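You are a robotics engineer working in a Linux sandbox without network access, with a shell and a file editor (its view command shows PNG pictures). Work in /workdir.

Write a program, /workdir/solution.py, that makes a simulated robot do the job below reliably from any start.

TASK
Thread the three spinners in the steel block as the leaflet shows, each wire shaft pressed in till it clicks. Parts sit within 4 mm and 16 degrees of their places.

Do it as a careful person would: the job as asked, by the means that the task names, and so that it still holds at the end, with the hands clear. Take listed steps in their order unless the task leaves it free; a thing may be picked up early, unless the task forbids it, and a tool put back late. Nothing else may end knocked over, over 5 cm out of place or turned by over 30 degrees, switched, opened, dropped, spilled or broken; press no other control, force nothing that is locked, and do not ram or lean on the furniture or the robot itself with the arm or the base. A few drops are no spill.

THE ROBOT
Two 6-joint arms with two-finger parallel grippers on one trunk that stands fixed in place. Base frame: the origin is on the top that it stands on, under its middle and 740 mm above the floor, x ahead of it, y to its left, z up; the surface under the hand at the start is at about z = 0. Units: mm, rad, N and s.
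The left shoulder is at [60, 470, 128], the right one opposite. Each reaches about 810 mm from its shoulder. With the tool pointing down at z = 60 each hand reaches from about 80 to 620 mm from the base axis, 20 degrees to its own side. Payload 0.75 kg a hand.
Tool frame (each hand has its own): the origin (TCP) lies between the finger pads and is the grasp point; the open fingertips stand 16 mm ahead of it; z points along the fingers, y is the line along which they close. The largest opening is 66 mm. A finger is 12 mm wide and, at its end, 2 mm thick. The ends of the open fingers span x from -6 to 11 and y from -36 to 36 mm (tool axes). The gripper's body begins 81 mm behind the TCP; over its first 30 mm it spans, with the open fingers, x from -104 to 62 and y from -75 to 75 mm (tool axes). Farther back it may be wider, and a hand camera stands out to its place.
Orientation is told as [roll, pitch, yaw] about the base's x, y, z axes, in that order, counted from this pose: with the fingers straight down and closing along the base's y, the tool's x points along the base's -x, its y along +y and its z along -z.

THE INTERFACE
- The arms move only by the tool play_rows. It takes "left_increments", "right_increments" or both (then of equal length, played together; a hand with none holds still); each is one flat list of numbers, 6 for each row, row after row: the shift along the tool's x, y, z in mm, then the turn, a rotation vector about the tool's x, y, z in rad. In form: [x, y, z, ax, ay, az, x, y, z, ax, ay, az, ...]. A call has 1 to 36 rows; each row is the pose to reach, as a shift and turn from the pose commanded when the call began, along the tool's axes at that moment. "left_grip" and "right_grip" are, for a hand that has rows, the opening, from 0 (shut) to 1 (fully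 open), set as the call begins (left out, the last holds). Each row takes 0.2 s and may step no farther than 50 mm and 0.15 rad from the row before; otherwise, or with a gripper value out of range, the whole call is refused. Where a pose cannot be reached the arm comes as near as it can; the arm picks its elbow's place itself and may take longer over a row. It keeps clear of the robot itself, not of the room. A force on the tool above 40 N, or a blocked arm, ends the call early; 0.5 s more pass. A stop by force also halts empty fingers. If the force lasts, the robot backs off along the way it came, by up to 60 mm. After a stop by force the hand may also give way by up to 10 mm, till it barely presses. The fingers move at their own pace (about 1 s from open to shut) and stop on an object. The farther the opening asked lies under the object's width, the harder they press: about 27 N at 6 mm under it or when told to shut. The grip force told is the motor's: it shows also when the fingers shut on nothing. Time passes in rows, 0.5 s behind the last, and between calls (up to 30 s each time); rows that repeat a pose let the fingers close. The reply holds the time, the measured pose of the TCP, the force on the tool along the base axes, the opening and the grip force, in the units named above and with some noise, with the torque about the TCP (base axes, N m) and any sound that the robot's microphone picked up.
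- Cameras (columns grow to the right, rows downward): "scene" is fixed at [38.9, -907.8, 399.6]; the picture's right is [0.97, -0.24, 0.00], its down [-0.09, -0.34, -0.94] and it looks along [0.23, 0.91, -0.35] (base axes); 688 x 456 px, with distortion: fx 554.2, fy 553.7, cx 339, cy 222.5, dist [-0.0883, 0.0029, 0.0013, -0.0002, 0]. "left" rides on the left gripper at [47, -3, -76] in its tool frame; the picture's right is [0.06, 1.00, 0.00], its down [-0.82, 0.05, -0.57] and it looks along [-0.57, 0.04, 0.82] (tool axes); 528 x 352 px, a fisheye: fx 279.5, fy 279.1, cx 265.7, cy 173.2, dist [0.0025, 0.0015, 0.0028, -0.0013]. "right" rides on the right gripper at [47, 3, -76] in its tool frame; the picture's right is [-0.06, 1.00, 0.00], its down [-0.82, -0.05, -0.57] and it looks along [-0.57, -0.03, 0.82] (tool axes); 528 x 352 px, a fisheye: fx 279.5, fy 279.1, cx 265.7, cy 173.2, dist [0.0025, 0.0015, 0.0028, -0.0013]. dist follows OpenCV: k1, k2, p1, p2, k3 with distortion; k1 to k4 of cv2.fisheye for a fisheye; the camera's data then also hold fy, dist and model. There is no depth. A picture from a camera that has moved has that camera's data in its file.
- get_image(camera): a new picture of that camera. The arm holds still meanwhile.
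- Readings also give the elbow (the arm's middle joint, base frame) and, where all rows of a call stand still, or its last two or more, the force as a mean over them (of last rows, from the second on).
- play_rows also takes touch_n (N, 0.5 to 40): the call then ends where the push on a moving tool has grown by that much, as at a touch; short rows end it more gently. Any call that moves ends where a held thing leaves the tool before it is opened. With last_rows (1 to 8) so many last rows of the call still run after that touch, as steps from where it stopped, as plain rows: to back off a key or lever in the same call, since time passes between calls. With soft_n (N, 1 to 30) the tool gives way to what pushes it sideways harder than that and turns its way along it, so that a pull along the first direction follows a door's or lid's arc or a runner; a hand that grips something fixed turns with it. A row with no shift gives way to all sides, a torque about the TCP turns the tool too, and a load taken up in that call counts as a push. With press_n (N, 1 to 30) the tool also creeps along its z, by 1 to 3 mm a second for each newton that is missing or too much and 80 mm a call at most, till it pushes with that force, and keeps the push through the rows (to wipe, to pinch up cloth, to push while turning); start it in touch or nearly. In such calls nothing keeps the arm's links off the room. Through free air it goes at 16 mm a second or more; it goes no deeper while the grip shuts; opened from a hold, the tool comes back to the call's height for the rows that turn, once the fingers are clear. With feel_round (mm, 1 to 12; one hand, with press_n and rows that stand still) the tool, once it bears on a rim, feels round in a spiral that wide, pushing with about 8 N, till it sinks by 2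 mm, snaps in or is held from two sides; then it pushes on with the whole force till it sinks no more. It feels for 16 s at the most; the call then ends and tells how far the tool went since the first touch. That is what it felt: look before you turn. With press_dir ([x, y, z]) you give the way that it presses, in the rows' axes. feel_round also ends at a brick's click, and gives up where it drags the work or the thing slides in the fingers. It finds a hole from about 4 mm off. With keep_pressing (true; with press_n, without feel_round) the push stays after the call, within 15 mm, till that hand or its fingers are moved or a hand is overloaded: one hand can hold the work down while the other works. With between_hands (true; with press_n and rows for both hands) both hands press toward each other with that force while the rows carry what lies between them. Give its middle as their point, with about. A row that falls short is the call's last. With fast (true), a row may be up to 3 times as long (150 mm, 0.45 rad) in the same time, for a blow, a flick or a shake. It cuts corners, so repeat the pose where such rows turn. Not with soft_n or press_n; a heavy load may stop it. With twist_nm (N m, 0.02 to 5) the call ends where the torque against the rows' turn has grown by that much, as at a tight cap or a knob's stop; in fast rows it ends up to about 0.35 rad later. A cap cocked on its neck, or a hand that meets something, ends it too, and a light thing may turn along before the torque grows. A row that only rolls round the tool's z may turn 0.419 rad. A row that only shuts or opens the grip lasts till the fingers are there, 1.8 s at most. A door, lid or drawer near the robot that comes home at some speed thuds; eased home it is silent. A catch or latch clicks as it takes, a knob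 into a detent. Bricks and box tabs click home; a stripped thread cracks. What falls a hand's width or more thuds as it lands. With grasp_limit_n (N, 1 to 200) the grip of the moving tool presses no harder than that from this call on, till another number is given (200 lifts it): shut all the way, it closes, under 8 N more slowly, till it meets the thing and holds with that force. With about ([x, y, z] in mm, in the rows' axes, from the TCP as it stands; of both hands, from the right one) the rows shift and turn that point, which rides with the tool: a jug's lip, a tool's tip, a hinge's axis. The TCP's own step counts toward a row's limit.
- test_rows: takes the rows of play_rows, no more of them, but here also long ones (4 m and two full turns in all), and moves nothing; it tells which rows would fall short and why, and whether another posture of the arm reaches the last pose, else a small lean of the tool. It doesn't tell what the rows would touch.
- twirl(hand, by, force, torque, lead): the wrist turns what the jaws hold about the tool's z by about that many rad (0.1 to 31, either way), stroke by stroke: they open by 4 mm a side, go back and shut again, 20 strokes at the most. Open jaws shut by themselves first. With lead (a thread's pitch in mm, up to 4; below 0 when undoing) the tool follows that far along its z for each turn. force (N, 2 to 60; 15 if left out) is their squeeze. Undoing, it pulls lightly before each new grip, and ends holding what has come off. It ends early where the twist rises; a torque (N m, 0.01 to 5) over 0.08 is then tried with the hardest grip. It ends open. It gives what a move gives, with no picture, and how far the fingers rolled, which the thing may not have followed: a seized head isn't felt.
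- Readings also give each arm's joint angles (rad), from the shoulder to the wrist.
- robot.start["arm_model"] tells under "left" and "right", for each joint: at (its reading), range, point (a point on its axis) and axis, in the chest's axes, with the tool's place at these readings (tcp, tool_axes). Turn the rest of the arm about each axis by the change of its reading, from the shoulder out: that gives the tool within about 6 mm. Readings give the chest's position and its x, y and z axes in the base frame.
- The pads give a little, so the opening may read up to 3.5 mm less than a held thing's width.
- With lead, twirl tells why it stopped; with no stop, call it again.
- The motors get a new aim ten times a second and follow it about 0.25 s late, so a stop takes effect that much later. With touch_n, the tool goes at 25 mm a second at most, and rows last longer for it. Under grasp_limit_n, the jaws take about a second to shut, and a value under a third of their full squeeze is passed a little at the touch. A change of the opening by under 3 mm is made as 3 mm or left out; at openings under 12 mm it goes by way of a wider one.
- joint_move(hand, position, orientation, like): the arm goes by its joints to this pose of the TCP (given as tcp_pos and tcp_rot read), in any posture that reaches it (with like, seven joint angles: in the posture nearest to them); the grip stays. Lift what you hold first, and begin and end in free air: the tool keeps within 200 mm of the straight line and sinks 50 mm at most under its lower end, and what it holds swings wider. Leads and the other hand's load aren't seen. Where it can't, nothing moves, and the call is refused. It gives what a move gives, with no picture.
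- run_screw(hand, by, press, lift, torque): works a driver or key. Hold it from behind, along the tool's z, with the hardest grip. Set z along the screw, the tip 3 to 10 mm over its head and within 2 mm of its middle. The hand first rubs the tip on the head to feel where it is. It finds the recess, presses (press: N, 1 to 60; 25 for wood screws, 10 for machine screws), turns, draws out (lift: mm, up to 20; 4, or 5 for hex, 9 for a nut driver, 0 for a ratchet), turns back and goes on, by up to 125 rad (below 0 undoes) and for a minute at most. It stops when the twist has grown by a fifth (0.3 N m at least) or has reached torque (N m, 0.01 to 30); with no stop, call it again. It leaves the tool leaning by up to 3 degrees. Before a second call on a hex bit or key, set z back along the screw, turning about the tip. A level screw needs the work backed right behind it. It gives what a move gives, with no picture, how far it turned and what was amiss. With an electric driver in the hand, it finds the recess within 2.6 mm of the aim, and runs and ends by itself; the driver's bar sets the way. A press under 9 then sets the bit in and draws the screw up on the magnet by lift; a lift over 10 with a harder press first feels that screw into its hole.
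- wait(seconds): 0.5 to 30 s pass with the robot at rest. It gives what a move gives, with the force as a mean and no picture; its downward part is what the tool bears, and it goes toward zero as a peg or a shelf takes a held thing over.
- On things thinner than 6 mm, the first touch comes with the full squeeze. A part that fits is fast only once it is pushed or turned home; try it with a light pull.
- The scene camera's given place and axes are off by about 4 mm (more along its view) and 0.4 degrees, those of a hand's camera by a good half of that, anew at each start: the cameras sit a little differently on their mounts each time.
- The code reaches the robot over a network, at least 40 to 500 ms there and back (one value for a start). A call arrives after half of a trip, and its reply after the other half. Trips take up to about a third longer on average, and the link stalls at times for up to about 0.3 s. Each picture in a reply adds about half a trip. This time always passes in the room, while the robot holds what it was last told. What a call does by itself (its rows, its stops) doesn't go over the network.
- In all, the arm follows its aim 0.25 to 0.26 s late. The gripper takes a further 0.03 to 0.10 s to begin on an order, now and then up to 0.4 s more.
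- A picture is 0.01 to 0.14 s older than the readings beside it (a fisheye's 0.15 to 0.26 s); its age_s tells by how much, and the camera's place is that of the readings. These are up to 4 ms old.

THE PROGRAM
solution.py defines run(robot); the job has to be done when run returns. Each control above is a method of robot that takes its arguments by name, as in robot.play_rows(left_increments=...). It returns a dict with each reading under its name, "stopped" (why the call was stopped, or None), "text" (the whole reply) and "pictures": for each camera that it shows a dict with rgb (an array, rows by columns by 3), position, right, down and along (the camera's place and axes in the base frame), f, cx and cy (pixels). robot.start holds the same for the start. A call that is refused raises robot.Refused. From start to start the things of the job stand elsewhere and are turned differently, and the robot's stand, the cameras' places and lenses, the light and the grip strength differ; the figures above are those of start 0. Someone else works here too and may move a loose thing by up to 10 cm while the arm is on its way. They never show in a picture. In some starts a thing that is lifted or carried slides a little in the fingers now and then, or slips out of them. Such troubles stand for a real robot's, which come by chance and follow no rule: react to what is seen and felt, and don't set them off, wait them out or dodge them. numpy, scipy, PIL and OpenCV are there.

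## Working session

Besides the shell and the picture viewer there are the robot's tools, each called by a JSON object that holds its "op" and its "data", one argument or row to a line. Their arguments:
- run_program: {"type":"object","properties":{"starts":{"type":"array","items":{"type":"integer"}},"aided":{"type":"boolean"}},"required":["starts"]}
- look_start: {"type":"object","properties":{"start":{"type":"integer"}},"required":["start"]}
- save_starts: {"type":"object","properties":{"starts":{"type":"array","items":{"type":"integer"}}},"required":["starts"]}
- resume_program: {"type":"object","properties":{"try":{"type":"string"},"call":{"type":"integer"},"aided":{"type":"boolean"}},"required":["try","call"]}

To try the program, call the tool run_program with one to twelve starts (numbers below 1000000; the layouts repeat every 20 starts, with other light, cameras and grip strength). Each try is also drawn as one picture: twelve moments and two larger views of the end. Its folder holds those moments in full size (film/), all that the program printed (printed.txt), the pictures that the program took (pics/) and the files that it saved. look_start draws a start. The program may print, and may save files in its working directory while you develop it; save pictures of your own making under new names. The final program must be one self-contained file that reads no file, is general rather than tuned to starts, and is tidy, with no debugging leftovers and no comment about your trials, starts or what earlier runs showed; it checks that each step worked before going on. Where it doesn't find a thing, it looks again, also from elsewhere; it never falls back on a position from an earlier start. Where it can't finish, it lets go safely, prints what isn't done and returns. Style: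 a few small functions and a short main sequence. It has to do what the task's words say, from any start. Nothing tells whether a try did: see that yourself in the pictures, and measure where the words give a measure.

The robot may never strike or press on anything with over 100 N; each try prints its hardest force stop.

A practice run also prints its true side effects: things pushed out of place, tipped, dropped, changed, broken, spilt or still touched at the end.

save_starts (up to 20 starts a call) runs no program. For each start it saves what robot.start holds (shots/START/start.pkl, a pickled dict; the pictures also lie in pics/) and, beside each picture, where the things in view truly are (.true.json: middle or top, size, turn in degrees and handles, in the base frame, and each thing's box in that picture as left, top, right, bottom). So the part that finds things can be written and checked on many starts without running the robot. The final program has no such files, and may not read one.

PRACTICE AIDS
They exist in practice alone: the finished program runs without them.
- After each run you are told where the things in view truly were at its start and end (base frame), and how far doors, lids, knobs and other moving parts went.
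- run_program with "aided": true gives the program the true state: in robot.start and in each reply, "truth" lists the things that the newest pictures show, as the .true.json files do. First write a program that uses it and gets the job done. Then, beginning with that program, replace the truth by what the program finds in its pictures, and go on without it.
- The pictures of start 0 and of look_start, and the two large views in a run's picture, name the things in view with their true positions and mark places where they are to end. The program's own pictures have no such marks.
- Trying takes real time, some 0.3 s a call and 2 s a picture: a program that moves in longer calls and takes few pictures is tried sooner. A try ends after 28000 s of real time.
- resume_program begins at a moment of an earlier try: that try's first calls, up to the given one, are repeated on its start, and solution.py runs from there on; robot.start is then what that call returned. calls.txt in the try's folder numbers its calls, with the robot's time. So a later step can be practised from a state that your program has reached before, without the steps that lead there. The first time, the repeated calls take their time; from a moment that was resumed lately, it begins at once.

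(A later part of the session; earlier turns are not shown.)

```bash
cd /workdir; cat src/55_shapes.py src/58_recipe.py
```

```text
# ---------------------------------------------------------------- what the things look like

# Mean and spread of log brightness, log red/green and log green/blue, with the table as the grey of 125.
MATERIALS = {
    'grey': ((-0.10, 0.00, 0.00), (0.35, 0.03, 0.035)),
    'wood': ((0.02, 0.17, 0.31), (0.28, 0.035, 0.07)),
    'white': ((0.40, 0.02, 0.03), (0.18, 0.03, 0.045)),
    'black': ((-0.90, 0.07, 0.09), (0.32, 0.07, 0.11)),
    'brass': ((-0.32, 0.25, 0.77), (0.38, 0.06, 0.17)),
    'purple': ((-0.45, 0.30, -0.57), (0.40, 0.08, 0.17)),
    'green': ((-0.64, -0.28, 0.90), (0.42, 0.11, 0.25)),
    'orange': ((-0.66, 0.66, 0.68), (0.42, 0.11, 0.22)),
    'red': ((-0.50, 0.93, 0.14), (0.32, 0.19, 0.10)),
    'yellow': ((-0.06, 0.14, 1.05), (0.25, 0.035, 0.22)),
}


def colour_features(rgb):
    red, green, blue = np.moveaxis(np.log((rgb + 8.0) / 133), -1, 0)
    return np.stack([(red + green + blue) / 3, red - green, green - blue], -1)


def belief_tables():
    """For each material, how sure a colour (in steps of 4) is to be of it."""
    grid = colour_features(np.mgrid[2:256:4, 2:256:4, 2:256:4].reshape(3, -1).T)
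    odds = {name: (1 + (((grid - mean) / spread) ** 2).sum(1) / 8) ** -5.5 / np.prod(spread)
            for name, (mean, spread) in MATERIALS.items()}
    total = sum(odds.values())
    tables = {name: (o / total).astype(np.float32) for name, o in odds.items()}
    tables['steel'] = tables['grey'] + tables['white'] + 0.5 * tables['black']
    tables['silver'], tables['pearl'] = 0.3 * tables['grey'] + tables['white'], tables['white']
    return tables


BELIEF = belief_tables()
# In the shade these are as grey as the room, and only a faint edge round a smooth inside tells them.
PALE = ('silver', 'pearl')


def belief(rgb, material, shade=1.0):
    """How sure each colour is to be of a material that may be so many times darker than in the open."""
    steps = [np.clip(rgb * gain, 0, 255).astype(np.int32) >> 2 for gain in {1.0, shade ** 0.5, shade}]
    return np.max([BELIEF[material][(s[..., 0] << 12) + (s[..., 1] << 6) + s[..., 2]] for s in steps], 0)


class Piece:
    """A convex piece of a thing, and at how many spots its outline is looked for.

    A piece that faces one way is a mark on the surface; one of two points is a thin line.
    """

    def __init__(self, points, material, spots, weight=1.0, faces=None):
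        self.points, self.material, self.spots = np.asarray(points, float), material, spots
        self.weight, self.faces = weight, faces
        self.hull = ConvexHull(self.points) if faces is None and len(points) > 2 else None

    def skin(self):
        """Small balls all over its surface."""
        if len(self.points) == 2:
            return rod(*self.points, 1.0, 3.0)
        corners = self.points[self.hull.simplices]
        points = np.linspace(corners, np.roll(corners, 1, 1), 12).reshape(-1, 3)
        points = points[np.unique(points // 4.5, axis=0, return_index=True)[1]]
        return np.c_[points, np.full(len(points), 0.5)]


def lathe(*profile):
    """Points of a body that is round about z, from (radius, height) pairs."""
    angle = np.arange(24) * np.pi / 12
    return np.vstack([np.c_[r * np.cos(angle + k / 8), r * np.sin(angle + k / 8), np.full(24, z)]
                      for k, (r, z) in enumerate(profile)])


def holes(height):
    return [Piece(lathe((2.0, z)), 'hole', 10, 0.5, faces) for z, faces in ((height - 0.5, UP), (0.5, -UP))]


def spoon():
    """Points of the blade's egg-shaped lens; it hangs toward +x."""
    ring, angle = np.repeat([1.0, 0.75, -0.75], 40), np.tile(np.arange(40) * np.pi / 20, 3)
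    along, across = abs(ring) * np.cos(angle), abs(ring) * np.sin(angle)
    flat = np.c_[1.8 * np.sign(ring) * np.sqrt(1 - ring ** 2), 16.05 * across * (1 + 0.21 * along), -22.9 * (1 + along)]
    return flat @ about(1, -0.39).T + [8.87, 0, 8.3]


class Shape:
    """A kind of thing: its pieces in its own frame, whose z runs up the hole from the lower mouth."""

    def __init__(self, kind, colour, pieces):
        self.kind, self.colour, self.pieces = kind, colour, pieces
        self.points = np.vstack([piece.points for piece in pieces])
        self.middle = (pieces[0].points.min(0) + pieces[0].points.max(0)) / 2
        self.sure_score = 0.36 if pieces[0].material in PALE else 0.17 if kind == 'wire' else 0.25
        self.balls = np.vstack([np.zeros((0, 4))] + [piece.skin() for piece in pieces if piece.faces is None])

    def __str__(self):
        return f'{self.colour} {self.kind}'


def bead(colour):
    height, material = np.linspace(-6, 6, 11), 'pearl' if colour == 'white' else colour
    return Shape('bead', colour, [Piece(lathe(*zip(np.sqrt(6.6 ** 2 - height ** 2), height + 6)), material, 32)] + holes(12))


def skirt(colour):
    return Shape('skirt', colour, [Piece(lathe((15.4, 2.3), (15.1, 11), (12.2, 23), (7.9, 34)), colour, 48, 0.2),
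                                   Piece(lathe((7.35, 34), (7.35, 46.5), (6.4, 48)), colour, 32)] + holes(48)[:1])


def blade(colour):
    return Shape('blade', colour, [Piece(spoon(), 'brass' if colour == 'gold' else 'silver', 60),
                                   Piece(lathe((3.9, 0), (3.9, 11.8)), 'brass', 28)] + holes(11.8))


WEIGHT = Shape('weight', 'brass', [Piece(lathe((5.6, 0), (6.55, 2), (6.8, 6), (6.75, 12.5), (5.9, 19.4), (3.7, 25.3)), 'brass', 44)] + holes(25.3))
WIRE_TIP, EYE_END = 141.0, -17.0
WIRE = Shape('wire', 'steel', [Piece(lathe((3.6, 0), (3.6, 39.5)), 'steel', 40, 0.5), Piece(lathe((6, -3), (6, 0)), 'brass', 24),
                               Piece(lathe((3.9, 39.5), (1.3, 43.5)), 'brass', 16),
                               Piece([(0, 0, 46), (0, 0, WIRE_TIP)], 'steel', 30)])


# ---------------------------------------------------------------- fitting a shape's outline to pictures

FAN = np.stack([f(np.arange(48) * np.pi / 24) for f in (np.cos, np.sin)], 1)


def outline(shape, eyes):
    """Spots on a shape's outline as seen from these eyes (in its frame), their outward normals and their weights."""
    ahead = unit(unit(shape.points - eyes[:, None]).mean(1))
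    aside = unit(np.cross(ahead, [0.31, 0.52, 0.8]))
    fan = FAN @ np.stack([aside, np.cross(ahead, aside)], 1)
    each = np.arange(len(eyes))[:, None]

    def flat(points):
        rays = points - eyes[:, None]
        return rays / np.maximum(rays @ ahead[..., None], 1.0)

    spots, normals, limits = [], [], []
    for piece in shape.pieces:
        reach = flat(piece.points) @ flip(fan)
        corners = piece.points[reach.argmax(1)]
        sides = np.roll(corners, -1, 1) - corners
        length = np.linalg.norm(flat(corners + sides) - flat(corners), axis=-1) + 1e-12
        ends = length.cumsum(1)
        at = (np.arange(piece.spots) + 0.5) / piece.spots * ends[:, -1:]
        k = (at[..., None] > ends[:, None]).sum(-1)
        spots.append(corners[each, k] + sides[each, k] * (1 - (ends[each, k] - at) / length[each, k])[..., None])
        normals.append(unit(np.cross(sides[each, k], spots[-1] - eyes[:, None])))
        limits.append(reach.max(1)[:, None] + 0.002)
    weights = []
    for piece, on_piece in zip(shape.pieces, spots):
        reach = flat(on_piece) @ flip(fan)
        weight = np.full(on_piece.shape[:2], piece.weight)
        if piece.faces is not None:
            weight *= unit(eyes[:, None] - on_piece) @ piece.faces > 0.3
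        for other, limit in zip(shape.pieces, limits):
            if other is not piece and other.hull:
                if piece.faces is None or not np.isclose(other.points[:, 2], piece.points[0, 2], atol=0.6).any():
                    weight *= ~(reach < limit).all(-1)
        weights.append(weight)
    return np.concatenate(spots, 1), np.concatenate(normals, 1), np.concatenate(weights, 1)


def edge_signs(piece, colours, shade):
    """How much each step (of 0.6 pixels) along the normals looks like this piece's outline, from 0 to 1."""
    bright = colours[..., 4:-4, :].mean(-1) + 30
    if len(piece.points) == 2:
        colours = ndimage.uniform_filter1d(colours, 3, axis=1)
        left, right = (colours[..., 4:-4, :] - colours[..., s, :] for s in (slice(None, -8), slice(8, None)))
        ridge = np.sqrt(np.maximum((left * right).sum(-1), 0)) / bright
        return ridge ** 2 / (ridge ** 2 + 0.15 ** 2)
    change = colours[..., 5:-3, :] - colours[..., 3:-5, :]
    if piece.material == 'hole':
        edge = np.maximum(change.mean(-1), 0) / bright
        return edge ** 2 / (edge ** 2 + 0.15 ** 2)
    edge, pale = np.linalg.norm(change, axis=-1) / bright, piece.material in PALE
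    own = belief(colours, 'steel' if pale else piece.material, shade)
    inside, outside = (own[..., :-8] + own[..., 2:-6]) / 2, 0 if pale else (own[..., 8:] + own[..., 6:-2]) / 2
    return edge ** 2 / (edge ** 2 + (0.08 if pale else 0.15) ** 2) * (0.12 + 0.88 * inside) * (1 - 0.7 * outside)


def read_outline(shape, p, R, views, blur, grown, pivot):
    """For each spot of the outline: pose lever, how far out the edge seems (pixels), its trust, its weight, its match."""
    eyes = (np.array([v.p for v in views]) - p) @ R
    spots, normals, weights = outline(shape, eyes)
    pixel = np.linalg.norm(spots - eyes[:, None], axis=-1, keepdims=True) / 280
    reach = int(blur * 2.4 / 0.6) + 1
    steps = 0.6 * np.arange(-reach - 4, reach + 5)
    colours, seen = [], []
    for view, at, out in zip(views, p + spots @ R.T, normals * pixel @ R.T):
        start = view.pixels(at)
        where = (start[:, None] + (steps + grown)[:, None] * (view.pixels(at + out) - start)[:, None]).astype(np.float32)
        colours.append(cv2.remap(view.balanced(), where[..., 0], where[..., 1], cv2.INTER_LINEAR))
        seen.append(cv2.remap(view.uncovered(), where[..., 0], where[..., 1], cv2.INTER_NEAREST))
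    colours, seen, steps = np.array(colours, np.float32), np.array(seen, bool), steps[4:-4]
    parts = np.split(colours, np.cumsum([piece.spots for piece in shape.pieces])[:-1], 1)
    signs = np.concatenate([edge_signs(*pair, views[0].shade) for pair in zip(shape.pieces, parts)], 1) * seen[..., 4:-4]
    weights = weights * seen[..., reach + 2:reach + 7].all(-1)
    odds = signs ** 2 * np.exp(-0.5 * (steps / blur) ** 2) + 1e-9
    total = odds.sum(-1)
    mean = odds @ steps / total
    sharp = np.clip(1 - (odds @ steps ** 2 / total - mean ** 2) / blur ** 2, 0.4, 1)
    levers = np.concatenate([normals, np.cross(spots - pivot, normals)], -1) / pixel
    match = signs[..., reach - 1:reach + 2].max(-1)
    return levers, mean / sharp, sharp * total / (total + 0.03 * blur), weights, match


class Sighting:
    """A shape's pose, with how well it matches the pictures and how well they pin it down."""

    def __init__(self, shape, p, R):
        self.shape, self.p, self.R = shape, np.array(p, float), np.array(R, float)
        self.match, self.score, self.spread = 0.0, 0.0, np.full(6, np.inf)

    def at(self, local):
        return self.p + np.asarray(local, float) @ self.R.T

    def depth_of(self, points):
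        """How far inside the thing each point lies; below zero outside."""
        local = np.c_[(points - self.p) @ self.R, np.ones(len(points))]
        return np.max([-(local @ piece.hull.equations.T).max(1) for piece in self.shape.pieces if piece.hull], 0)

    def in_frame(self, p, R):
        """The same pose, told in the frame (p, R)."""
        return Sighting(self.shape, (self.p - p) @ R, R.T @ self.R)

    def from_frame(self, p, R):
        return Sighting(self.shape, p + R @ self.p, R @ self.R)

    @property
    def balls(self):
        return np.c_[self.at(self.shape.balls[:, :3]), self.shape.balls[:, 3]]

    @property
    def middle(self):
        return self.at(self.shape.middle)

    @property
    def axis(self):
        return self.R[:, 2]

    @property
    def heading(self):
        return np.arctan2(self.R[1, 0], self.R[0, 0])


def fit(guess, views, shift=8.0, swivel=0.4, blurs=(4, 3, 2, 1.5, 1, 1, 1), axes=np.eye(3), pivot=None):
    """The pose near a guess at which the outline meets the edges in the pictures.

    shift and swivel tell how far off the guess may be, along and about the given axes through the pivot.
    """
    shape, pivot = guess.shape, guess.shape.middle if pivot is None else pivot
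    place, R, grown, own = guess.at(pivot), guess.R, 0.0, guess.R.T @ axes
    prior = block_diag(*(own / np.square(leeway) @ own.T for leeway in (shift, swivel)), 0.3 ** -2)
    for blur in blurs:
        levers, offsets, trust, weights, match = read_outline(shape, place - R @ pivot, R, views, blur, grown, pivot)
        levers = np.concatenate([levers, np.ones_like(levers[..., :1])], -1).reshape(-1, 7)
        weighted = levers.T * (trust * weights).ravel() / blur ** 2
        normal = weighted @ levers + prior
        moved = np.r_[(place - guess.at(pivot)) @ guess.R, rotvec(guess.R.T @ R), grown]
        step = np.linalg.solve(normal, weighted @ offsets.ravel() - prior @ moved)
        place, R, grown = place + R @ step[:3], R @ turn(step[3:6]), grown + step[6]
    found = Sighting(shape, place - R @ pivot, R)
    found.match = (match * weights).sum() / (weights.sum() + 2)
    found.spread = np.sqrt(np.diag(np.linalg.inv(normal)))[:6]
    return found


def share_of(material, points, views, shade=1.0):
    """The share of these points (a set for each picture) that show this material."""
    beliefs = []
    for view, own in zip(views, points):
        where = view.pixels(own)[None].astype(np.float32)
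        clear = cv2.remap(view.uncovered(), where, None, cv2.INTER_NEAREST) > 0
        beliefs.extend(belief(cv2.remap(view.balanced(), where, None, cv2.INTER_LINEAR)[clear], material, shade))
    return (np.sum(beliefs) + 0.3) / (len(beliefs) + 1)


def smoothness(seen, rims, views):
    """The share of the spokes of a sighting's main piece along which the brightness changes only gently."""
    middle, gentle = seen.shape.pieces[0].points.mean(0), []
    for view, rim in zip(views, rims):
        where = view.pixels(seen.at(middle + np.linspace(0.1, 0.8, 15)[:, None, None] * (rim - middle))).astype(np.float32)
        steps = abs(np.diff(np.log(cv2.remap(view.balanced(), where, None, cv2.INTER_LINEAR).mean(-1) + 30), axis=0))
        clear = cv2.remap(view.uncovered(), where, None, cv2.INTER_NEAREST).all(0)
        gentle.extend(np.exp(-(steps.max(0) / 0.09) ** 2)[clear])
    return (np.sum(gentle) + 0.5) / (len(gentle) + 1)


def contrast(seen, views):
    """How well a sighting's pieces are filled with their colours, and what lies round the main piece is not."""
    spots, normals, weights = outline(seen.shape, (np.array([v.p for v in views]) - seen.p) @ seen.R)
    main, filled = seen.shape.pieces[0], []
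    for piece, rim in zip(seen.shape.pieces, np.split(spots, np.cumsum([p.spots for p in seen.shape.pieces]), 1)):
        if piece.hull:
            middle = piece.points.mean(0)
            inner = seen.at(middle + np.hstack([0.3 * (rim - middle), 0.7 * (rim - middle)]))
            filled.append(share_of('steel' if piece.material in PALE else piece.material, inner, views, views[0].shade))
    fill = np.prod(filled) ** (1 / len(filled))
    if seen.shape.kind == 'blade':
        sleeve_in_sight = weights[:, main.spots:main.spots + seen.shape.pieces[1].spots].mean()
        fill *= min(0.6 + 1.3 * sleeve_in_sight, 1)
    if main.material in PALE:
        return fill * smoothness(seen, spots[:, :main.spots], views)
    round_it = main.material != 'steel' and share_of(main.material, seen.at(spots + 3 * normals)[:, :main.spots], views)
    return fill * (1 - round_it)


def best_fit(guesses, views, **options):
    """Of the fits that start from these guesses, the one whose outline and colours agree best with the pictures."""
    fits = [fit(guess, views, **options) for guess in guesses]
    for seen in fits:
        seen.score = seen.match * contrast(seen, views)
    return max(fits, key=lambda s: s.score)


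def line_profile(view, points, offsets):
    """The sideways direction, and how clearly a thin line shows at these offsets (mm) beside an upright row of points."""
    aside = unit(np.cross(points[0] - view.p, UP))
    flank = max(1.1, np.linalg.norm(points[0] - view.p) / 100)
    where = [view.pixels(points[:, None] + (offsets + d)[:, None] * aside).astype(np.float32) for d in (0, -flank, flank)]
    line, left, right = (cv2.blur(cv2.remap(view.balanced(), w, None, cv2.INTER_LINEAR).astype(np.float32), (1, 7)) for w in where)
    seen = np.min([cv2.erode(cv2.remap(view.uncovered(), w, None, cv2.INTER_NEAREST), np.ones((7, 1))) for w in where], 0)
    ridge = np.sqrt(np.maximum(((line - left) * (line - right)).sum(-1), 0)) / (line.mean(-1) + 30)
    return aside, (seen * ridge / (ridge + 0.06)).sum(0) / (seen.sum(0) + 8)


def find_line(views, low, high, leeway):
    """How far an upright wire stands from where it is expected, and in how many pictures it shows there."""
    offsets, shifts = np.arange(-8, 8.01, 0.1), grid(np.arange(-5, 5.1, 0.2), np.arange(-5, 5.1, 0.2), 0)
    profiles = [line_profile(view, np.linspace(low, high, 60), offsets) for view in views]
    score = sum(np.interp(shifts @ aside, offsets, profile) for aside, profile in profiles)
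    best = shifts[np.argmax(score - 0.03 * (shifts ** 2).sum(1) / leeway ** 2)]
    normal, pull, count = np.eye(3) / leeway ** 2, np.zeros(3), 0
    for aside, profile in profiles:
        near = abs(offsets - best @ aside) < 0.9
        peak = np.maximum(profile - 0.5 * (profile[near].max() + np.median(profile)), 0) * near
        if profile[near].max() > np.median(profile) + 0.1:
            normal, pull = normal + np.outer(aside, aside) / 0.2 ** 2, pull + aside * (peak @ offsets / peak.sum()) / 0.2 ** 2
            count += 1
    return np.linalg.solve(normal, pull), count


# The tilts (degrees, about the thing's y) at which each kind comes to rest, and the headings tried for each.
RESTS = {'bead': [(0, 1)], 'weight': [(0, 1), (90, 8)], 'skirt': [(0, 1), (100, 8)], 'blade': [(-48, 10), (116, 10)],
         'wire': [(90, 24)]}


def best_views(views, point, count=7, walls=()):
    """The nearest pictures that show this point, clear of the fingers and of some slabs."""
    def shows(view):
        way = unit(view.p - point)
        return ((abs(view.pixels(point) - view.lens.centre) < [250, 162]).all() and np.isinf(view.to_fingers(-way[None], 2.0))[0]
                and all(wall.gap(point + np.arange(8, 80, 4.0)[:, None] * way).min() > 0 for wall in walls))
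    return sorted(filter(shows, views), key=lambda v: np.linalg.norm(v.p - point))[:count]


def identify(shape, point, views):
    """The best pose of a shape whose middle is near this point, however it may lie."""
    pixel = np.mean([np.linalg.norm(v.p - point) for v in views]) / 280
    coarse = np.maximum(np.array([5.0, 4.0, 3.0, 2.0]) / pixel * np.ptp(shape.pieces[0].points, axis=0).max() / 45, 2)
    poses = [about(2, 2 * np.pi * k / count) @ about(1, np.radians(tilt))
             for tilt, count in RESTS[shape.kind] for k in range(count)]
    swivel = 0.01 if shape.kind == 'bead' else 0.4
    rough = [fit(Sighting(shape, point - R @ shape.middle, R), views, swivel=swivel, blurs=[*coarse, 1.5]) for R in poses]
    tipped = abs(np.arccos(np.clip([[s.axis[2], R[2, 2]] for s, R in zip(rough, poses)], -1, 1)) @ [1, -1])
    best = np.argsort([-s.match for s in rough] / (1 + (tipped / 0.7) ** 4))[:4]
    return best_fit([rough[k] for k in best], views, swivel=swivel, blurs=(2, 2, 1.5, 1, 1, 1))


def find_on_wire(shape, seat, heights, views):
    """The best pose of a shape on the upright line through this seat, with its foot near one of these heights."""
    options = dict(shift=(1, 1, 4), swivel=(0.05, 0.05, 0.01) if shape.kind != 'blade' else (0.025, 0.025, 0.2), pivot=6 * UP)
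    guesses = [Sighting(shape, np.r_[seat[:2], z], R) for z in heights
               for R in about(2, np.radians(np.arange(0, 360, 20 if shape.kind == 'blade' else 360)))]
    rough = sorted((fit(guess, views, blurs=(7, 5, 3, 2), **options) for guess in guesses), key=lambda s: -s.match)
    return best_fit(rough[:10], views, blurs=(2, 1.5, 1, 1), **options)


def hole_of(bead, views):
    """The upward direction in which the pictures show a bead's hole as a dark spot, and how clearly (up to 1)."""
    count = np.arange(1000)
    axes = about(2, 2.4 * count) @ about(1, np.arccos(count / 1000))
    ring, axes, signs, weights = FAN[::4] @ flip(axes[..., :2]), axes[..., 2], 0, 0.6
    for view in views:
        facing = axes @ unit(view.p - bead.middle)
        mouth = bead.middle + 5.2 * np.sign(facing)[:, None] * axes
        where = view.pixels(mouth[:, None] + np.hstack([0.8 * ring, 3.0 * ring])).astype(np.float32)
        bright = np.log(cv2.remap(view.balanced().astype(np.float32), where, None, cv2.INTER_LINEAR).sum(-1) + 30)
        weight = np.clip(3 * abs(facing) - 1, 0, 1) * cv2.remap(view.uncovered(), where, None, cv2.INTER_NEAREST).all(1)
        darker = np.percentile(bright[:, 12:], 25, axis=1) - np.median(bright[:, :12], 1)
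        signs, weights = signs + weight * np.tanh(darker / 0.25), weights + weight
    signs = signs / weights
    along = axes @ axes[signs.argmax()]
    axis = unit((np.maximum(signs - 0.7 * signs.max(), 1e-9) * along * (abs(along) > 0.93)) @ axes)
    return axis * np.copysign(1, axis[2]), signs.max()


def grain(view, points):
    """The fine pattern of light and dark that a picture shows at a sheet of points; nil where it is covered."""
    where = view.pixels(points).astype(np.float32)
    clear = cv2.erode(cv2.remap(view.uncovered(), where, None, cv2.INTER_NEAREST), np.ones((3, 3))).astype(np.float32)
    bright = np.log(cv2.remap(view.balanced(), where, None, cv2.INTER_LINEAR).mean(-1) + 10).astype(np.float32)
    fine, coarse = (cv2.GaussianBlur(bright * clear, (0, 0), s) / (cv2.GaussianBlur(clear, (0, 0), s) + 1e-3) for s in (0.9, 3.5))
    return np.tanh((fine - coarse) / 0.03) * clear


def has_come_along(before, after, board, point):
    """Whether the part of a board round this point has moved with the hand from one picture to the other."""
    sheet = np.r_[point[:2], BOARD_TOP] + grid(np.arange(-75, 76, 1.5), np.arange(-75, 76, 1.5), 0).reshape(101, 101, 3)
    first = grain(before, sheet) * (Slab(board.p, board.R, (114, 104, 50)).gap(sheet) < 0)
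    seconds = [grain(after, sheet + share * (after.tool_p - before.tool_p)) * (first != 0) for share in (0, 0.6, 0.8, 1)]
    alike = [(first * second).sum() / np.sqrt((first ** 2 * (second != 0)).sum() * (second ** 2).sum() + 100) for second in seconds]
    note('  along', np.array(alike) * 100)  #D
    return seconds[0].any() and max(alike[1:]) > max(alike[0], 0.1) + 0.1


# ---------------------------------------------------------------- the leaflet's recipe

SKIRTS = {colour: skirt(colour) for colour in ('purple', 'green', 'orange')}
BEADS = {colour: bead(colour) for colour in ('white', 'yellow', 'black', 'purple', 'red')}
GOLD, SILVER = blade('gold'), blade('silver')
# The leaflet's steps in their order: what goes on the wire at each label.
STEPS = [{'purple': WIRE, 'green': WIRE, 'orange': WIRE},
         SKIRTS,
         {'purple': WEIGHT, 'green': WEIGHT, 'orange': WEIGHT},
         {'purple': BEADS['white'], 'green': BEADS['yellow'], 'orange': BEADS['black']},
         {'purple': BEADS['purple'], 'green': GOLD, 'orange': GOLD},
         {'purple': SILVER, 'green': BEADS['red'], 'orange': BEADS['white']},
         {'purple': BEADS['red']}]
# The way the blades point, from the direction purple to orange.
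BLADE_HEADING = np.radians(-21.0)
```

```bash
cd /workdir; cat src/60_survey.py src/62_finding.py src/64_bench.py
```

```text
# ---------------------------------------------------------------- the survey of the table

SURVEY_HEIGHT = 240.0
# x, y, heading and lean (degrees) of the right hand; the left hand's poses are their mirror images.
SURVEY_POSES = [(300, -60, 60, 15), (170, -10, 10, 5), (200, -70, -30, 35), (320, -40, -90, -15), (430, -70, -70, -20),
                (430, -150, -100, 5), (430, -250, -70, -30), (330, -280, 0, 0), (440, -170, 20, 60), (180, -160, 20, 15),
                (290, -430, 60, 25), (420, -330, 140, 15), (440, -380, 100, -15), (220, -410, 10, -5)]


def parked(hand):
    return hand.arm.inverse(np.array([260.0, -400.0 * hand.side, 280.0]), tool_axes(0.0))


def survey_postures(hand, poses):
    x, y, heading, lean = poses.T
    places = np.c_[x, y * hand.side, np.full(len(x), SURVEY_HEIGHT)]
    return hand.arm.inverse(places, tool_axes(np.radians(heading * hand.side), np.radians(lean)))


def survey(hands, variant=0):
    """Pictures of the whole table from well above the tallest things; each variant but 0 takes them from other places."""
    views, slabs = [], [Slab((300, 0, 0), np.eye(3), (300, 600, 180))]
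    scatter = np.random.default_rng(variant).uniform(-1, 1, (len(SURVEY_POSES), 4)) * (45, 45, 25, 10) * (variant > 0)
    for hand, other in (hands, hands[::-1]):
        Room(hand, other, slabs=slabs).travel(parked(hand))
    for hand, other in (hands, hands[::-1]):
        room = Room(hand, other, slabs=slabs)
        plain, varied = (survey_postures(hand, poses) for poses in (np.array(SURVEY_POSES), SURVEY_POSES + scatter))
        fine = hand.arm.allows(varied) & (room.room_at(varied, hand.opening) > 22)
        views += room.pictures_from(np.where(fine[:, None], varied, plain))
        room.travel(parked(hand))
    return views


# ---------------------------------------------------------------- finding things in the survey's pictures

CELL = 3.0
GROUND = np.mgrid[60:570:CELL, -560:580:CELL].transpose(1, 2, 0)


def from_above(views, height, materials):
    """For each material, a map of how much the pictures agree that it is there at this height."""
    points = np.dstack([GROUND, np.full(GROUND.shape[:2], height)])
    sums, total = np.zeros((len(materials),) + GROUND.shape[:2]), 0.3
    for view in views:
        where = view.pixels(points).astype(np.float32)
        colours = cv2.remap(view.balanced(), where[..., 0], where[..., 1], cv2.INTER_LINEAR)
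        weight = cv2.remap(view.uncovered(), where[..., 0], where[..., 1], cv2.INTER_NEAREST) * np.minimum(
            (view.p[2] - height) / np.linalg.norm(points - view.p, axis=-1) + 0.1, 1) ** 4
        sums += [weight * belief(colours, m) for m in materials]
        total = total + weight
    return dict(zip(materials, sums / total))


def pattern_pose(maps, pattern, headings):
    """Where a pattern of patches (material, x range, y range, weight) fits the maps best: position and axes."""
    grid, best = np.mgrid[-168:169:CELL, -168:169:CELL].transpose(1, 2, 0), []
    for R in about(2, np.radians(headings)):
        x, y = np.moveaxis(grid @ R[:2, :2], -1, 0)
        kernels = {material: 0 for material, *_ in pattern}
        for material, xs, ys, weight in pattern:
            patch = (x > xs[0]) & (x < xs[1]) & (y > ys[0]) & (y < ys[1])
            kernels[material] += patch * weight / patch.sum()
        score = sum(cv2.filter2D(maps[m], -1, k, borderType=cv2.BORDER_CONSTANT) for m, k in kernels.items())
        best.append((score.max(), np.r_[GROUND.reshape(-1, 2)[score.argmax()], 0], R))
    return max(best, key=lambda b: b[0])[1:]


def marks(colour, x):
    """The hole and the coloured label of one station of the block."""
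    return [Piece(lathe((4.8, BLOCK_TOP)) + [x, 0, 0], 'hole', 24, faces=UP),
            Piece(grid((x - 25, x + 25), (-27, -19), BLOCK_TOP + 0.4), colour, 40, faces=UP)]


STATIONS = {'purple': -95.0, 'green': 0.0, 'orange': 95.0}
BLOCK_TOP, BOARD_TOP, RACK_TOP = 22.0, 12.0, 30.0
BLOCK = Shape('block', 'steel', [Piece(grid((-130, 130), (-30, 30), (0, BLOCK_TOP)), 'steel', 60, 0.15)]
              + [piece for station in STATIONS.items() for piece in marks(*station)])
BOARD = Shape('board', 'wooden', [Piece(grid((-110, 110), (-100, 100), (0, BOARD_TOP)), 'wood', 120, 0.3),
                                  Piece(grid((-107, -95), (-45, 45), BOARD_TOP), 'white', 60, faces=UP)])
# x, y and top of the pegs on the left and on the right board, and the places in the rack.
PEGS = {-1: [(x, y, top) for x, top in ((5, 70), (-70, 32)) for y in (-62, 0, 62)],
        1: [(55, y, 78) for y in (-62, 0, 62)] + [(-18, y, 30) for y in (-46, 0, 46)] + [(-70, y, 30) for y in (-69, -23, 23, 69)]}
RACK = [(85.0, y, RACK_TOP) for y in (-62, 0, 62)]


def find_board(views, wood, side):
    own = {'wood': wood * (GROUND[..., 1] * side < 0)}
    pattern = [('wood', (-110, 110), (-100, 100), 2.4), ('wood', (-122, 122), (-112, 112), -2.0)]
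    guess = Sighting(BOARD, *pattern_pose(own, pattern, np.arange(-44, 45, 4)))
    return fit(guess, best_views(views, guess.middle, 12), swivel=(1e-3, 1e-3, 0.05))


def find_block(views, before=None):
    pattern = [(colour, (x - 25 - rim, x + 25 + rim), (-27 - rim, -19 + rim), weight)
               for colour, x in STATIONS.items() for rim, weight in ((0, 1.0), (9, -1.0))]
    guess = Sighting(BLOCK, *pattern_pose(from_above(views, BLOCK_TOP, list(STATIONS)), pattern, np.arange(0, 360, 4)))
    fits = [fit(g, best_views(views, g.middle, 12), swivel=(1e-3, 1e-3, 0.05)) for g in (guess, before) if g]
    return max(fits, key=lambda s: s.match)


def find_leaflet(spots):
    """The slab that the leaflet on its stand fills, from the spots of the calibration that lie on it."""
    spots = spots[(spots[:, 0] > 400) & (spots[:, 2] > 20) & (abs(spots[:, 1]) < 400)]
    rows = np.c_[spots[:, 1:], np.ones(len(spots))]
    plane = least_squares(lambda c: rows @ c - spots[:, 0], [0, 0.57, 480], loss='cauchy').x
    back = unit([1, -plane[0], -plane[1]])
    along = unit(np.cross(UP, back))
    on_it = spots[abs(rows @ plane - spots[:, 0]) < 3]
    y = np.percentile(on_it[:, 1], [0.5, 99.5]).mean()
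    return Slab(np.array([plane[0] * y + plane[2], y, 0]) + 100 * back, np.c_[back, along, np.cross(back, along)], (102, 215, 330))


def blobs(maps, radius, count):
    """The middles of the strongest round patches of this radius, in maps of one material at several heights."""
    strength = np.array([cv2.GaussianBlur(m, (0, 0), radius / CELL / 1.6) - cv2.GaussianBlur(m, (0, 0), radius / CELL * 1.3)
                         for m in maps.values()])
    best, height = strength.max(0), np.array(list(maps))[strength.argmax(0)]
    peaks = (best == ndimage.maximum_filter(best, int(radius / CELL) * 2 + 1)) & (best > 0.02)
    return np.c_[GROUND[peaks], height[peaks]][np.argsort(-best[peaks])][:count]


def find_parts(bench, shapes, known):
    """The best sightings of these shapes (one for each entry) in the last survey, off the known things."""
    materials = sorted({shape.pieces[0].material for shape in shapes} | {'brass'})
    maps, found = {h: from_above(bench.views, h, materials) for h in (8.0, 19.0, 28.0, 40.0)}, []

    def vacant(points):
        return all(thing.depth_of(np.atleast_2d(points)).max() < -1.5 for thing in known + found)

    def showing(point):
        return best_views(bench.views, point, walls=bench.walls())

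    for shape in sorted(set(shapes), key=lambda s: (s.kind == 'bead', s is SILVER, s is WEIGHT, str(s))):
        main = shape.pieces[0]
        points = blobs({h: m[main.material] for h, m in maps.items()}, np.ptp(main.points[:, 1]) / 2, 60)
        points = [p for p in points if bench.likely(shape, p) and vacant(p) and len(showing(p)) > 1]
        spare = (7 if shape is SILVER else 3) + len(bench.absent)
        tried = [identify(shape, p, showing(p)) for p in points[:shapes.count(shape) + spare]]
        for thing in bench.loose:
            if thing.shape is shape and len(showing(thing.middle)) > 1:
                tried.append(best_fit([thing], showing(thing.middle), shift=2.0, swivel=0.03, blurs=(2, 1.5, 1, 1)))
                tried[-1].score *= 1.3
        for seen in sorted(tried, key=lambda s: -s.score * bench.likely(shape, s.middle + 3 * UP)):
            cores = seen.at([piece.points.mean(0) for piece in shape.pieces if piece.hull])
            wanted = sum(other.shape is shape for other in found) < shapes.count(shape)
            if wanted and seen.score > 0.05 and vacant(cores) and bench.admits(seen):
                found.append(seen)
    return found


# ---------------------------------------------------------------- what is known of the table

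def upright(thing, height):
    """The same thing, level and at this height."""
    return Sighting(thing.shape, np.r_[thing.p[:2], height], about(2, thing.heading))


class Bench:
    """The two hands, the fixtures, the loose parts, what is on each wire, and sightings and grasps that failed."""

    def __init__(self, hands):
        self.hands, self.stacks, self.loose = hands, {colour: [] for colour in STATIONS}, []
        self.views, self.boards, self.block, self.leaflet = [], {}, None, None
        self.absent, self.missed, self.surveys = [], [], 0

    def other(self, hand):
        return self.hands[hand is self.hands[0]]

    def take_stock(self, views):
        """Finds the fixtures and all the parts that aren't threaded yet in the pictures of a survey."""
        wood = from_above(views, BOARD_TOP, ['wood'])['wood']
        self.views, self.boards = views, {side: find_board(views, wood, side) for side in PEGS}
        before, self.block = self.block, find_block(views, self.block)
        for thing in self.threaded():
            moved = thing.in_frame(before.p, before.R).from_frame(np.r_[self.block.p[:2], before.p[2]], self.block.R)
            thing.p, thing.R = moved.p, moved.R
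        wanted = [shape for colour in STATIONS for shape in self.missing(colour)]
        racked = [fit(Sighting(WIRE, p + 3 * UP, np.eye(3)), best_views(views, p + 53 * UP), 3.0, 0.03)
                  for p in self.boards[-1].at(RACK)]
        wires = sorted(racked, key=lambda w: -w.match)[:wanted.count(WIRE)]
        self.loose = wires + find_parts(self, [s for s in wanted if s is not WIRE], wires + self.threaded())

    def likely(self, shape, point):
        """Nil inside the leaflet, the block and the boards' labels; low far from a shape's board and where it was not."""
        barred = [Slab(board.at((-101, 0, 0)), board.R, (9, 50, BOARD_TOP + 8)) for board in self.boards.values()]
        barred += [self.leaflet, self.walls()[1]]
        home = self.boards[1 if shape.kind in ('bead', 'blade') else -1]
        doubts = sum(thing.shape is shape and np.linalg.norm(thing.middle - point) < 18 for thing in self.absent)
        return all(slab.gap(point) > 0 for slab in barred) * 0.4 ** (doubts + (np.linalg.norm(point - home.p) > 280))

    def admits(self, seen):
        """Whether a sighting lies above the table and before the leaflet, whose print shows parts, too."""
        points = seen.at(seen.shape.points)
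        lowest = points[:, 2].min() - self.block.p[2]
        return lowest > -6 and self.leaflet.gap(points).min() > (-8 if lowest < 4 else -2)

    def level(self):
        """Tilts and lifts the frame so that the things rest at the known heights of table, boards, pegs and rack."""
        feet = [self.block.p] + [board.at((-101, 0, 0)) for board in self.boards.values()]
        for thing in self.loose:
            points = thing.at(thing.shape.points)
            foot = points[points[:, 2].argmin()]
            rests = np.array([RACK_TOP] if thing.shape is WIRE else [0, BOARD_TOP, 20.0])
            feet.append(foot - UP * rests[abs(foot[2] - self.block.p[2] - rests).argmin()])
        rows = np.c_[np.array(feet)[:, :2], np.ones(len(feet))]
        plane = least_squares(lambda c: rows @ c - np.array(feet)[:, 2], [0, 0, self.block.p[2]], loss='cauchy').x
        p, R = plane[2] * UP, turn([plane[1], -plane[0], 0])
        for arm in (hand.arm for hand in self.hands):
            arm.shoulder, arm.axes = (arm.shoulder - p) @ R, R.T @ arm.axes
        for view in self.views:
            view.locate()
        self.loose = [thing.in_frame(p, R) for thing in self.loose]
        self.block = upright(self.block.in_frame(p, R), 0)
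        self.boards = {side: upright(board.in_frame(p, R), 0) for side, board in self.boards.items()}

    def threaded(self):
        return [thing for stack in self.stacks.values() for thing in stack]

    def wire_in(self, thing):
        """The wire in the block that runs through a thing, or None."""
        wires = [stack[0] for stack in self.stacks.values() if stack and stack[0] is not thing]
        return next((wire for wire in wires if np.linalg.norm((thing.p - wire.p)[:2]) < 5), None)

    def missing(self, colour):
        return [step[colour] for step in STEPS if colour in step][len(self.stacks[colour]):]

    def hole(self, colour):
        return self.block.at((STATIONS[colour], 0, BLOCK_TOP))

    def room(self, hand, but=None):
        """What this hand has to keep clear of, leaving out one thing."""
        balls = [thing.balls for thing in self.loose + self.threaded() if thing is not but]
        balls += [rod(board.at((x, y, BOARD_TOP)), board.at((x, y, top - 3.5)), 3.5)
                  for side, board in self.boards.items() for x, y, top in PEGS[side]]
        return Room(hand, self.other(hand), balls, self.decks() + self.walls() + [self.leaflet])

    def decks(self):
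        return [Slab(board.p, board.R, (110, 100, BOARD_TOP)) for board in self.boards.values()]

    def walls(self):
        """The rack and the block."""
        return [Slab(self.boards[-1].at((84, 0, 0)), self.boards[-1].R, (13, 86, RACK_TOP)),
                Slab(self.block.p, self.block.R, (130, 30, BLOCK_TOP))]

    def unhidden(self, views, point, but=None):
        """These pictures, with the other things that lie before a point counted as cover."""
        things = [thing for thing in self.loose + self.threaded() if thing is not but and thing.shape is not WIRE]
        return [view.without(thing for thing in things if np.linalg.norm(thing.middle - view.p) < np.linalg.norm(point - view.p) + 10)
                for view in views]
```

```bash
cd /workdir; cat src/66_plan.py
```

```text
# ---------------------------------------------------------------- choosing grasps and postures

class Site:
    """Where a kind of thing can be held: its width there (along y of the axes), the line on which the pads touch, a cost."""

    def __init__(self, width, low, high, cost=0.0, force=200.0, axes=np.eye(3)):
        self.width, self.touch, self.cost, self.force = width, np.linspace(low, high, 6), cost, force
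        self.middle, self.axes = self.touch.mean(0), axes


SITES = {'wire': [Site(7.5, 4 * UP, 4 * UP)],
         'skirt': [Site(15.0, 37 * UP, 46 * UP), Site(29.6, 8 * UP, 14 * UP, 6.0, 8.0)],
         'weight': [Site(14.0, 5 * UP, 12 * UP)],
         'bead': [Site(13.0, 6 * UP, 6 * UP)],
         'blade': [Site(8.0, 2 * UP, 11 * UP), Site(32.1, (18.7, 0, -15.7), (19.8, 0, -18.5), 4.0, 12.0),
                   Site(54.9, (11.2, -1, -11.1), (11.2, 1, -11.1), 4.0, 12.0, about(1, 0.988) @ about(2, np.pi / 2))]}
# The height on each kind's axis that has to meet the hole or the wire's tip.
MOUTH = {'wire': EYE_END, 'skirt': 34.0, 'weight': 0.0, 'bead': 0.0, 'blade': 0.0}
# How far above a threaded thing's foot the next one comes to rest.
HEIGHT = {'wire': 4.0, 'skirt': 48.0, 'weight': 26.0, 'bead': 12.0, 'blade': 12.0}
# How far above its seat a thing may well be let go: a wire has to be pressed, and a blade cants on the wire and sticks.
FREE_FALL = {'wire': 0.5, 'blade': 2.0}


class Held(Sighting):
    """A thing in a hand, told in the tool's frame; its anchor is where it was when last known to have moved."""

    def __init__(self, thing, site, anchor=None):
        super().__init__(thing.shape, thing.p, thing.R)
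        self.site, self.anchor = site, anchor or self

    def tool_pose(self, foot, axes):
        """The TCP and the tool's axes that put the thing in this pose."""
        R = axes @ self.R.T
        return foot - R @ self.p, R

    def load(self):
        """A few points spread over the thing."""
        points = self.balls[:, :3] if self.shape is not WIRE else np.vstack([self.balls[:, :3], self.at(EYE_END * UP)])
        return points[np.unique(points // 9, axis=0, return_index=True)[1]]


def seat_of(bench, colour, below=None):
    """Where the foot of the next thing at this station is to end, or of the one with so many things below it."""
    stack, hole = bench.stacks[colour][:below], bench.hole(colour)
    return np.r_[(stack[0].p if stack else hole)[:2], hole[2] + 3 + sum(HEIGHT[thing.shape.kind] for thing in stack)]


def entry_of(bench, colour):
    """The point that the mouth of the next thing at this station has to pass."""
    stack, hole = bench.stacks[colour], bench.hole(colour)
    return np.r_[stack[0].p[:2], hole[2] + 3 + WIRE_TIP] if stack else hole


def room_cost(room, q, opening, least=-2.5):
    """The cost of how little room each posture leaves; infinite where there is too little."""
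    fine, cost = room.hand.arm.allows(q, 0.06), np.full(len(q), np.inf)
    if fine.any():
        front, rest = room.gaps(q[fine], opening)
        cost[fine] = np.where((front > least) & (rest > 4), short_of(front, 3.0, 1.6) + short_of(rest, 14, 6), np.inf)
    return cost


def descents(bench, room, colour, held, headings):
    """For each heading of a held thing over its station: a cost, and how far above its seat the hand has to let go."""
    kind, arm = held.shape.kind, room.hand.arm
    seat, entry = seat_of(bench, colour), entry_of(bench, colour)
    fall = entry[2] - seat[2] - MOUTH[kind]
    above = np.r_[fall + max(MOUTH[kind], 0) + 20, np.maximum(fall - 7, 0) * np.array([1, 0.7, 0.45, 0.25, 0.12]), 3, 1]
    q = arm.inverse(*held.tool_pose((seat + above[:, None] * UP)[:, None], about(2, headings)))
    costs = np.full(q.shape[:2], np.inf)
    for k in range(len(above)):
        going = np.isfinite(costs[k - 1]) & (abs(q[k] - q[k - 1]).max(1) < 1.2) if k else np.ones(len(headings), bool)
        costs[k, going] = room_cost(room, q[k, going], held.site.width + 3, -0.5) + arm.strain(q[k, going]) * (1 if k < 2 else 0.3)
    total = np.maximum.accumulate(np.nan_to_num(costs, nan=np.inf, posinf=np.inf))[1:] + above[1:, None] / FREE_FALL.get(kind, 12.0)
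    return total.min(0), above[1:][total.argmin(0)]


def heading_error(bench, heading):
    return wrap(heading - bench.block.heading - BLADE_HEADING)


def best_descent(bench, room, colour, held, step=6):
    """The cost, the thing's heading and the height of letting go for the best way to bring it down at its station."""
    headings = np.radians(np.arange(0, 360, step)) - heading_error(bench, 0.0)
    costs, above = descents(bench, room, colour, held, headings)
    if held.shape.kind == 'blade':
        off = abs(heading_error(bench, headings))
        costs = costs + 0.8 * (off > 0.01) + 0.3 * off
    return costs.min(), headings[costs.argmin()], above[costs.argmin()]


def holds(shape, site):
    """Ways to hold a shape at a site: the TCP and the tool's axes in its frame, a cost, and groups of like ways.

    A wire is held with a corner of the fingertips just above its flange, to press on it there.
    """
    sides = np.arange(0, 360, 10) if shape.kind != 'blade' else (0, 180) if site.cost else np.r_[-40:41:10, 140:221:10]
    if shape is WIRE:
        lean, side, z = grid(np.radians((-50, -45, 45, 50, 55)), np.radians(sides), 16).T
        x = np.where(lean > 0, 8.0, -3.5)
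    else:
        lean, side, x, z = grid(np.radians(np.arange(-170, 181, 10)), np.radians(sides), (-5.5, -3, 0, 2.5, 5, 7.5, 10), (8, 10.5, 12.5, 14.5)).T
    R, pad, middle = site.axes @ tool_axes(side, lean), np.c_[x, 0 * x, z], site.middle
    on_pad = pad[:, None] + (site.touch - middle) @ R
    firm = np.clip(np.minimum(7.25 - abs(on_pad[..., 0] - 2.25), 16 - on_pad[..., 2]) / 5, 0, 1).mean(1)
    cost = site.cost + (shape.kind == 'blade') * 8 * np.sin(side) ** 2
    if shape is not WIRE:
        cost += np.where(firm > 0.15, 5 * (1 - firm) ** 2, np.inf)
    return middle - apply(R, pad), R, cost, lean + 10 * (shape.kind == 'blade') * (np.cos(side) < 0)


def threading_cost(bench, hand, colour):
    """Rates a way of holding a thing by how well it can be seen and brought down at this station."""
    room = bench.room(hand)

    def cost(held):
        lean = np.arctan2(-held.axis[0], -held.axis[2])
        if abs(lean) > 1.95 or (held.shape.kind == 'blade' and held.site.cost):
            return np.inf
        sight = 0.5 * (lean - 0.5) ** 2 + short_of(1.2, lean, 0.3) if lean > 0 else 0.4 + 1.2 * min(-2 * lean, 1) + 0.3 * lean ** 2
        return sight + best_descent(bench, room, colour, held, 15)[0]
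    return cost


class Grasp:
    def __init__(self, hand, thing, site, p, R, opening, cost):
        self.hand, self.thing, self.site, self.p, self.R, self.opening, self.cost = hand, thing, site, p, R, opening, cost


def plan_grasp(bench, hand, thing, onward, near=None, limit=np.inf):
    """The best grasp of a thing that costs less than the limit, or None.

    onward rates each way of holding it for what is to follow; near are tool axes to keep to.
    """
    arm, room, others, best = hand.arm, bench.room(hand), bench.room(hand, but=thing), None
    room.sunk = others.sunk = np.clip(-room.to_slabs(thing.at(thing.shape.points)).min(), 0, 3)
    if thing.shape.kind != 'blade' and thing.axis[2] < 0.99:
        level = unit(np.cross(UP, thing.axis))
        thing.R = np.c_[np.cross(level, thing.axis), level, thing.axis]
    for site in SITES[thing.shape.kind]:
        local_p, local_R, cost, group = holds(thing.shape, site)
        p, R = thing.at(local_p), thing.R @ local_R
        q = arm.inverse(p, R)
        cost = cost + arm.strain(q) + 6 * R[:, 2, 1] ** 2 + 0.4 * R[:, 2, 0] ** 2
        for missed in bench.missed:
            cost += 4 * (np.linalg.norm(p - missed.p, axis=1) < 12) * (abs(R[..., 1] @ missed.R[:, 1]) > 0.9)
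        if near is not None:
            cost += np.minimum(4 * np.linalg.norm(rotvec(R @ near.T), axis=1), 1.0)
        cost[~(arm.allows(q, 0.08) & (R[:, 2, 2] < -0.3) & (cost < limit))] = np.inf
        for lift in (25, 50, 75):
            cost[~arm.allows(arm.inverse(p + lift * UP, R), 0.03)] = np.inf
        for value in np.unique(group[np.isfinite(cost)]):
            k = np.flatnonzero(group == value)[cost[group == value].argmin()]
            cost[group == value] += onward(Held(thing.in_frame(p[k], R[k]), site))
        order = np.argsort(cost)
        for first in range(0, len(order), 150):
            some = order[first:first + 150]
            some = some[cost[some] < limit]
            if not len(some):
                break
            own = ((thing.balls[:, :3] - p[some, None]) @ R[some]).astype(np.float32)
            gap = np.min([solid.gap(own, site.width + 2).min(1) for solid in GRIPPER], 0)
            cost[some] += short_of(gap, 0.2, 0.4)
            some = some[cost[some] < limit]
            shut = room_cost(others, q[some], site.width)
            for slack, extra in ((min(13.0, FULL_OPENING - site.width), 0.0), (8.0, 0.8)):
                total = cost[some] + extra + approach_cost(room, p[some], R[some], site.width + slack, shut.copy())
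                if total.min(initial=np.inf) < limit:
                    k, limit = some[total.argmin()], total.min()
                    best = Grasp(hand, thing, site, p[k], R[k], site.width + slack, limit)
    return best


def approach_cost(room, p, R, opening, worst):
    """The cost of the tightest place on the way along the fingers to each pose, or the worst cost so far."""
    for back in (0, 8, 16, 26):
        going = np.isfinite(worst)
        q = room.hand.arm.inverse(p[going] - back * R[going, :, 2], R[going])
        worst[going] = np.maximum(worst[going], room_cost(room, q, opening))
    return worst


def likeness(eyes, others):
    """A cost for each pair of eyes that look at the origin from about the same side."""
    a, b = unit(eyes), unit(np.reshape(others, (-1, 3)))
    round_it = abs(np.outer(a[:, 0], b[:, 1]) - np.outer(a[:, 1], b[:, 0]))
    return short_of(cdist(a, b), 0.55, 0.15) + short_of(round_it, 0.25, 0.1)


def viewing_costs(room, points, p, R, taken):
    """Joint angles for these tool poses, and how poorly, unsafely and as in the pictures taken each shows some points."""
    hand, (eye, axes), middle = room.hand, room.hand.mount(), points.mean(0)
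    q, load = hand.arm.inverse(p, R), hand.held and hand.held.load()
    local = (points - p[:, None]) @ R - eye
    rays, away = unit(local), np.linalg.norm(local, axis=-1)
    seen = (abs(hand.lens.pixels(local @ axes) - hand.lens.centre) < [235, 155]).all(-1)
    seen &= np.min([finger.hit(eye, rays, hand.opening, 2.0) for finger in FINGERS], 0) > away
    if load is not None:
        seen &= (((load - eye) ** 2).sum(1) - (rays @ (load - eye).T) ** 2).min(-1) > (LOAD_RADIUS + 3) ** 2
    hidden, gap = 1 - seen.mean(1), room.room_at(q, hand.opening, load)
    cost = 4 * hidden + 10 * hidden ** 2 + away.mean(1) / 50 + short_of(gap, 14, 4.5) + hand.arm.strain(q)
    cost += 0.3 * likeness(p + R @ eye - middle, [view.p - middle for view in taken]).max(1, initial=0)
    if not (gap > 5).any():
        raise Stopped('no place to look from')
    return q, np.where(gap > 5, cost, np.inf)


def viewpoints_beside(room, points, p, R, taken, count=2):
    """Postures near a pose and with much its axes, from which some points are seen from different sides."""
    aside = unit(R[:, 1] * [1, 1, 0])
    offsets = grid(np.arange(-60, 61, 20), np.arange(-48, 49, 12), (-30, -15, 0, 15, 35, 60, 100), (0, 0.35, 0.7))
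    places, axes = p + offsets[:, :3] @ np.array([np.cross(aside, UP), aside, UP]), R @ about(1, offsets[:, 3])
    q, cost = viewing_costs(room, points, places, axes, taken)
    cost = cost + np.linalg.norm(offsets[:, :3], axis=1) / 70 + 3 * offsets[:, 3]
    eyes = places + axes @ room.hand.mount()[0] - points.mean(0)
    alike = likeness(eyes, eyes)
    chosen = list(np.unravel_index((cost[:, None] + cost + alike).argmin(), alike.shape))
    while len(chosen) < count:
        chosen.append(np.argmin(cost + 0.5 * alike[chosen].sum(0)))
    return sorted(q[chosen], key=lambda q: np.linalg.norm(q - room.hand.joints))


def side_view(room, thing, taken):
    """A tool pose near the present posture for a picture of a thing from a new side."""
    heading, lean, y, z = grid(np.radians(np.arange(0, 360, 15)), np.radians((20, 35, 50)), (-10, 10), (38, 60)).T
    R = tool_axes(heading, lean)
    p = thing.middle - apply(R, np.c_[0 * y + 15, y, z])
    q, cost = viewing_costs(room, few(thing.balls), p, R, taken)
    best = np.argmin(cost + np.linalg.norm(np.nan_to_num(q) - room.hand.joints, axis=1) + (lean - 0.8) ** 2)
    return p[best], R[best]


def few(balls):
    return balls[::len(balls) // 25 + 1, :3]
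```

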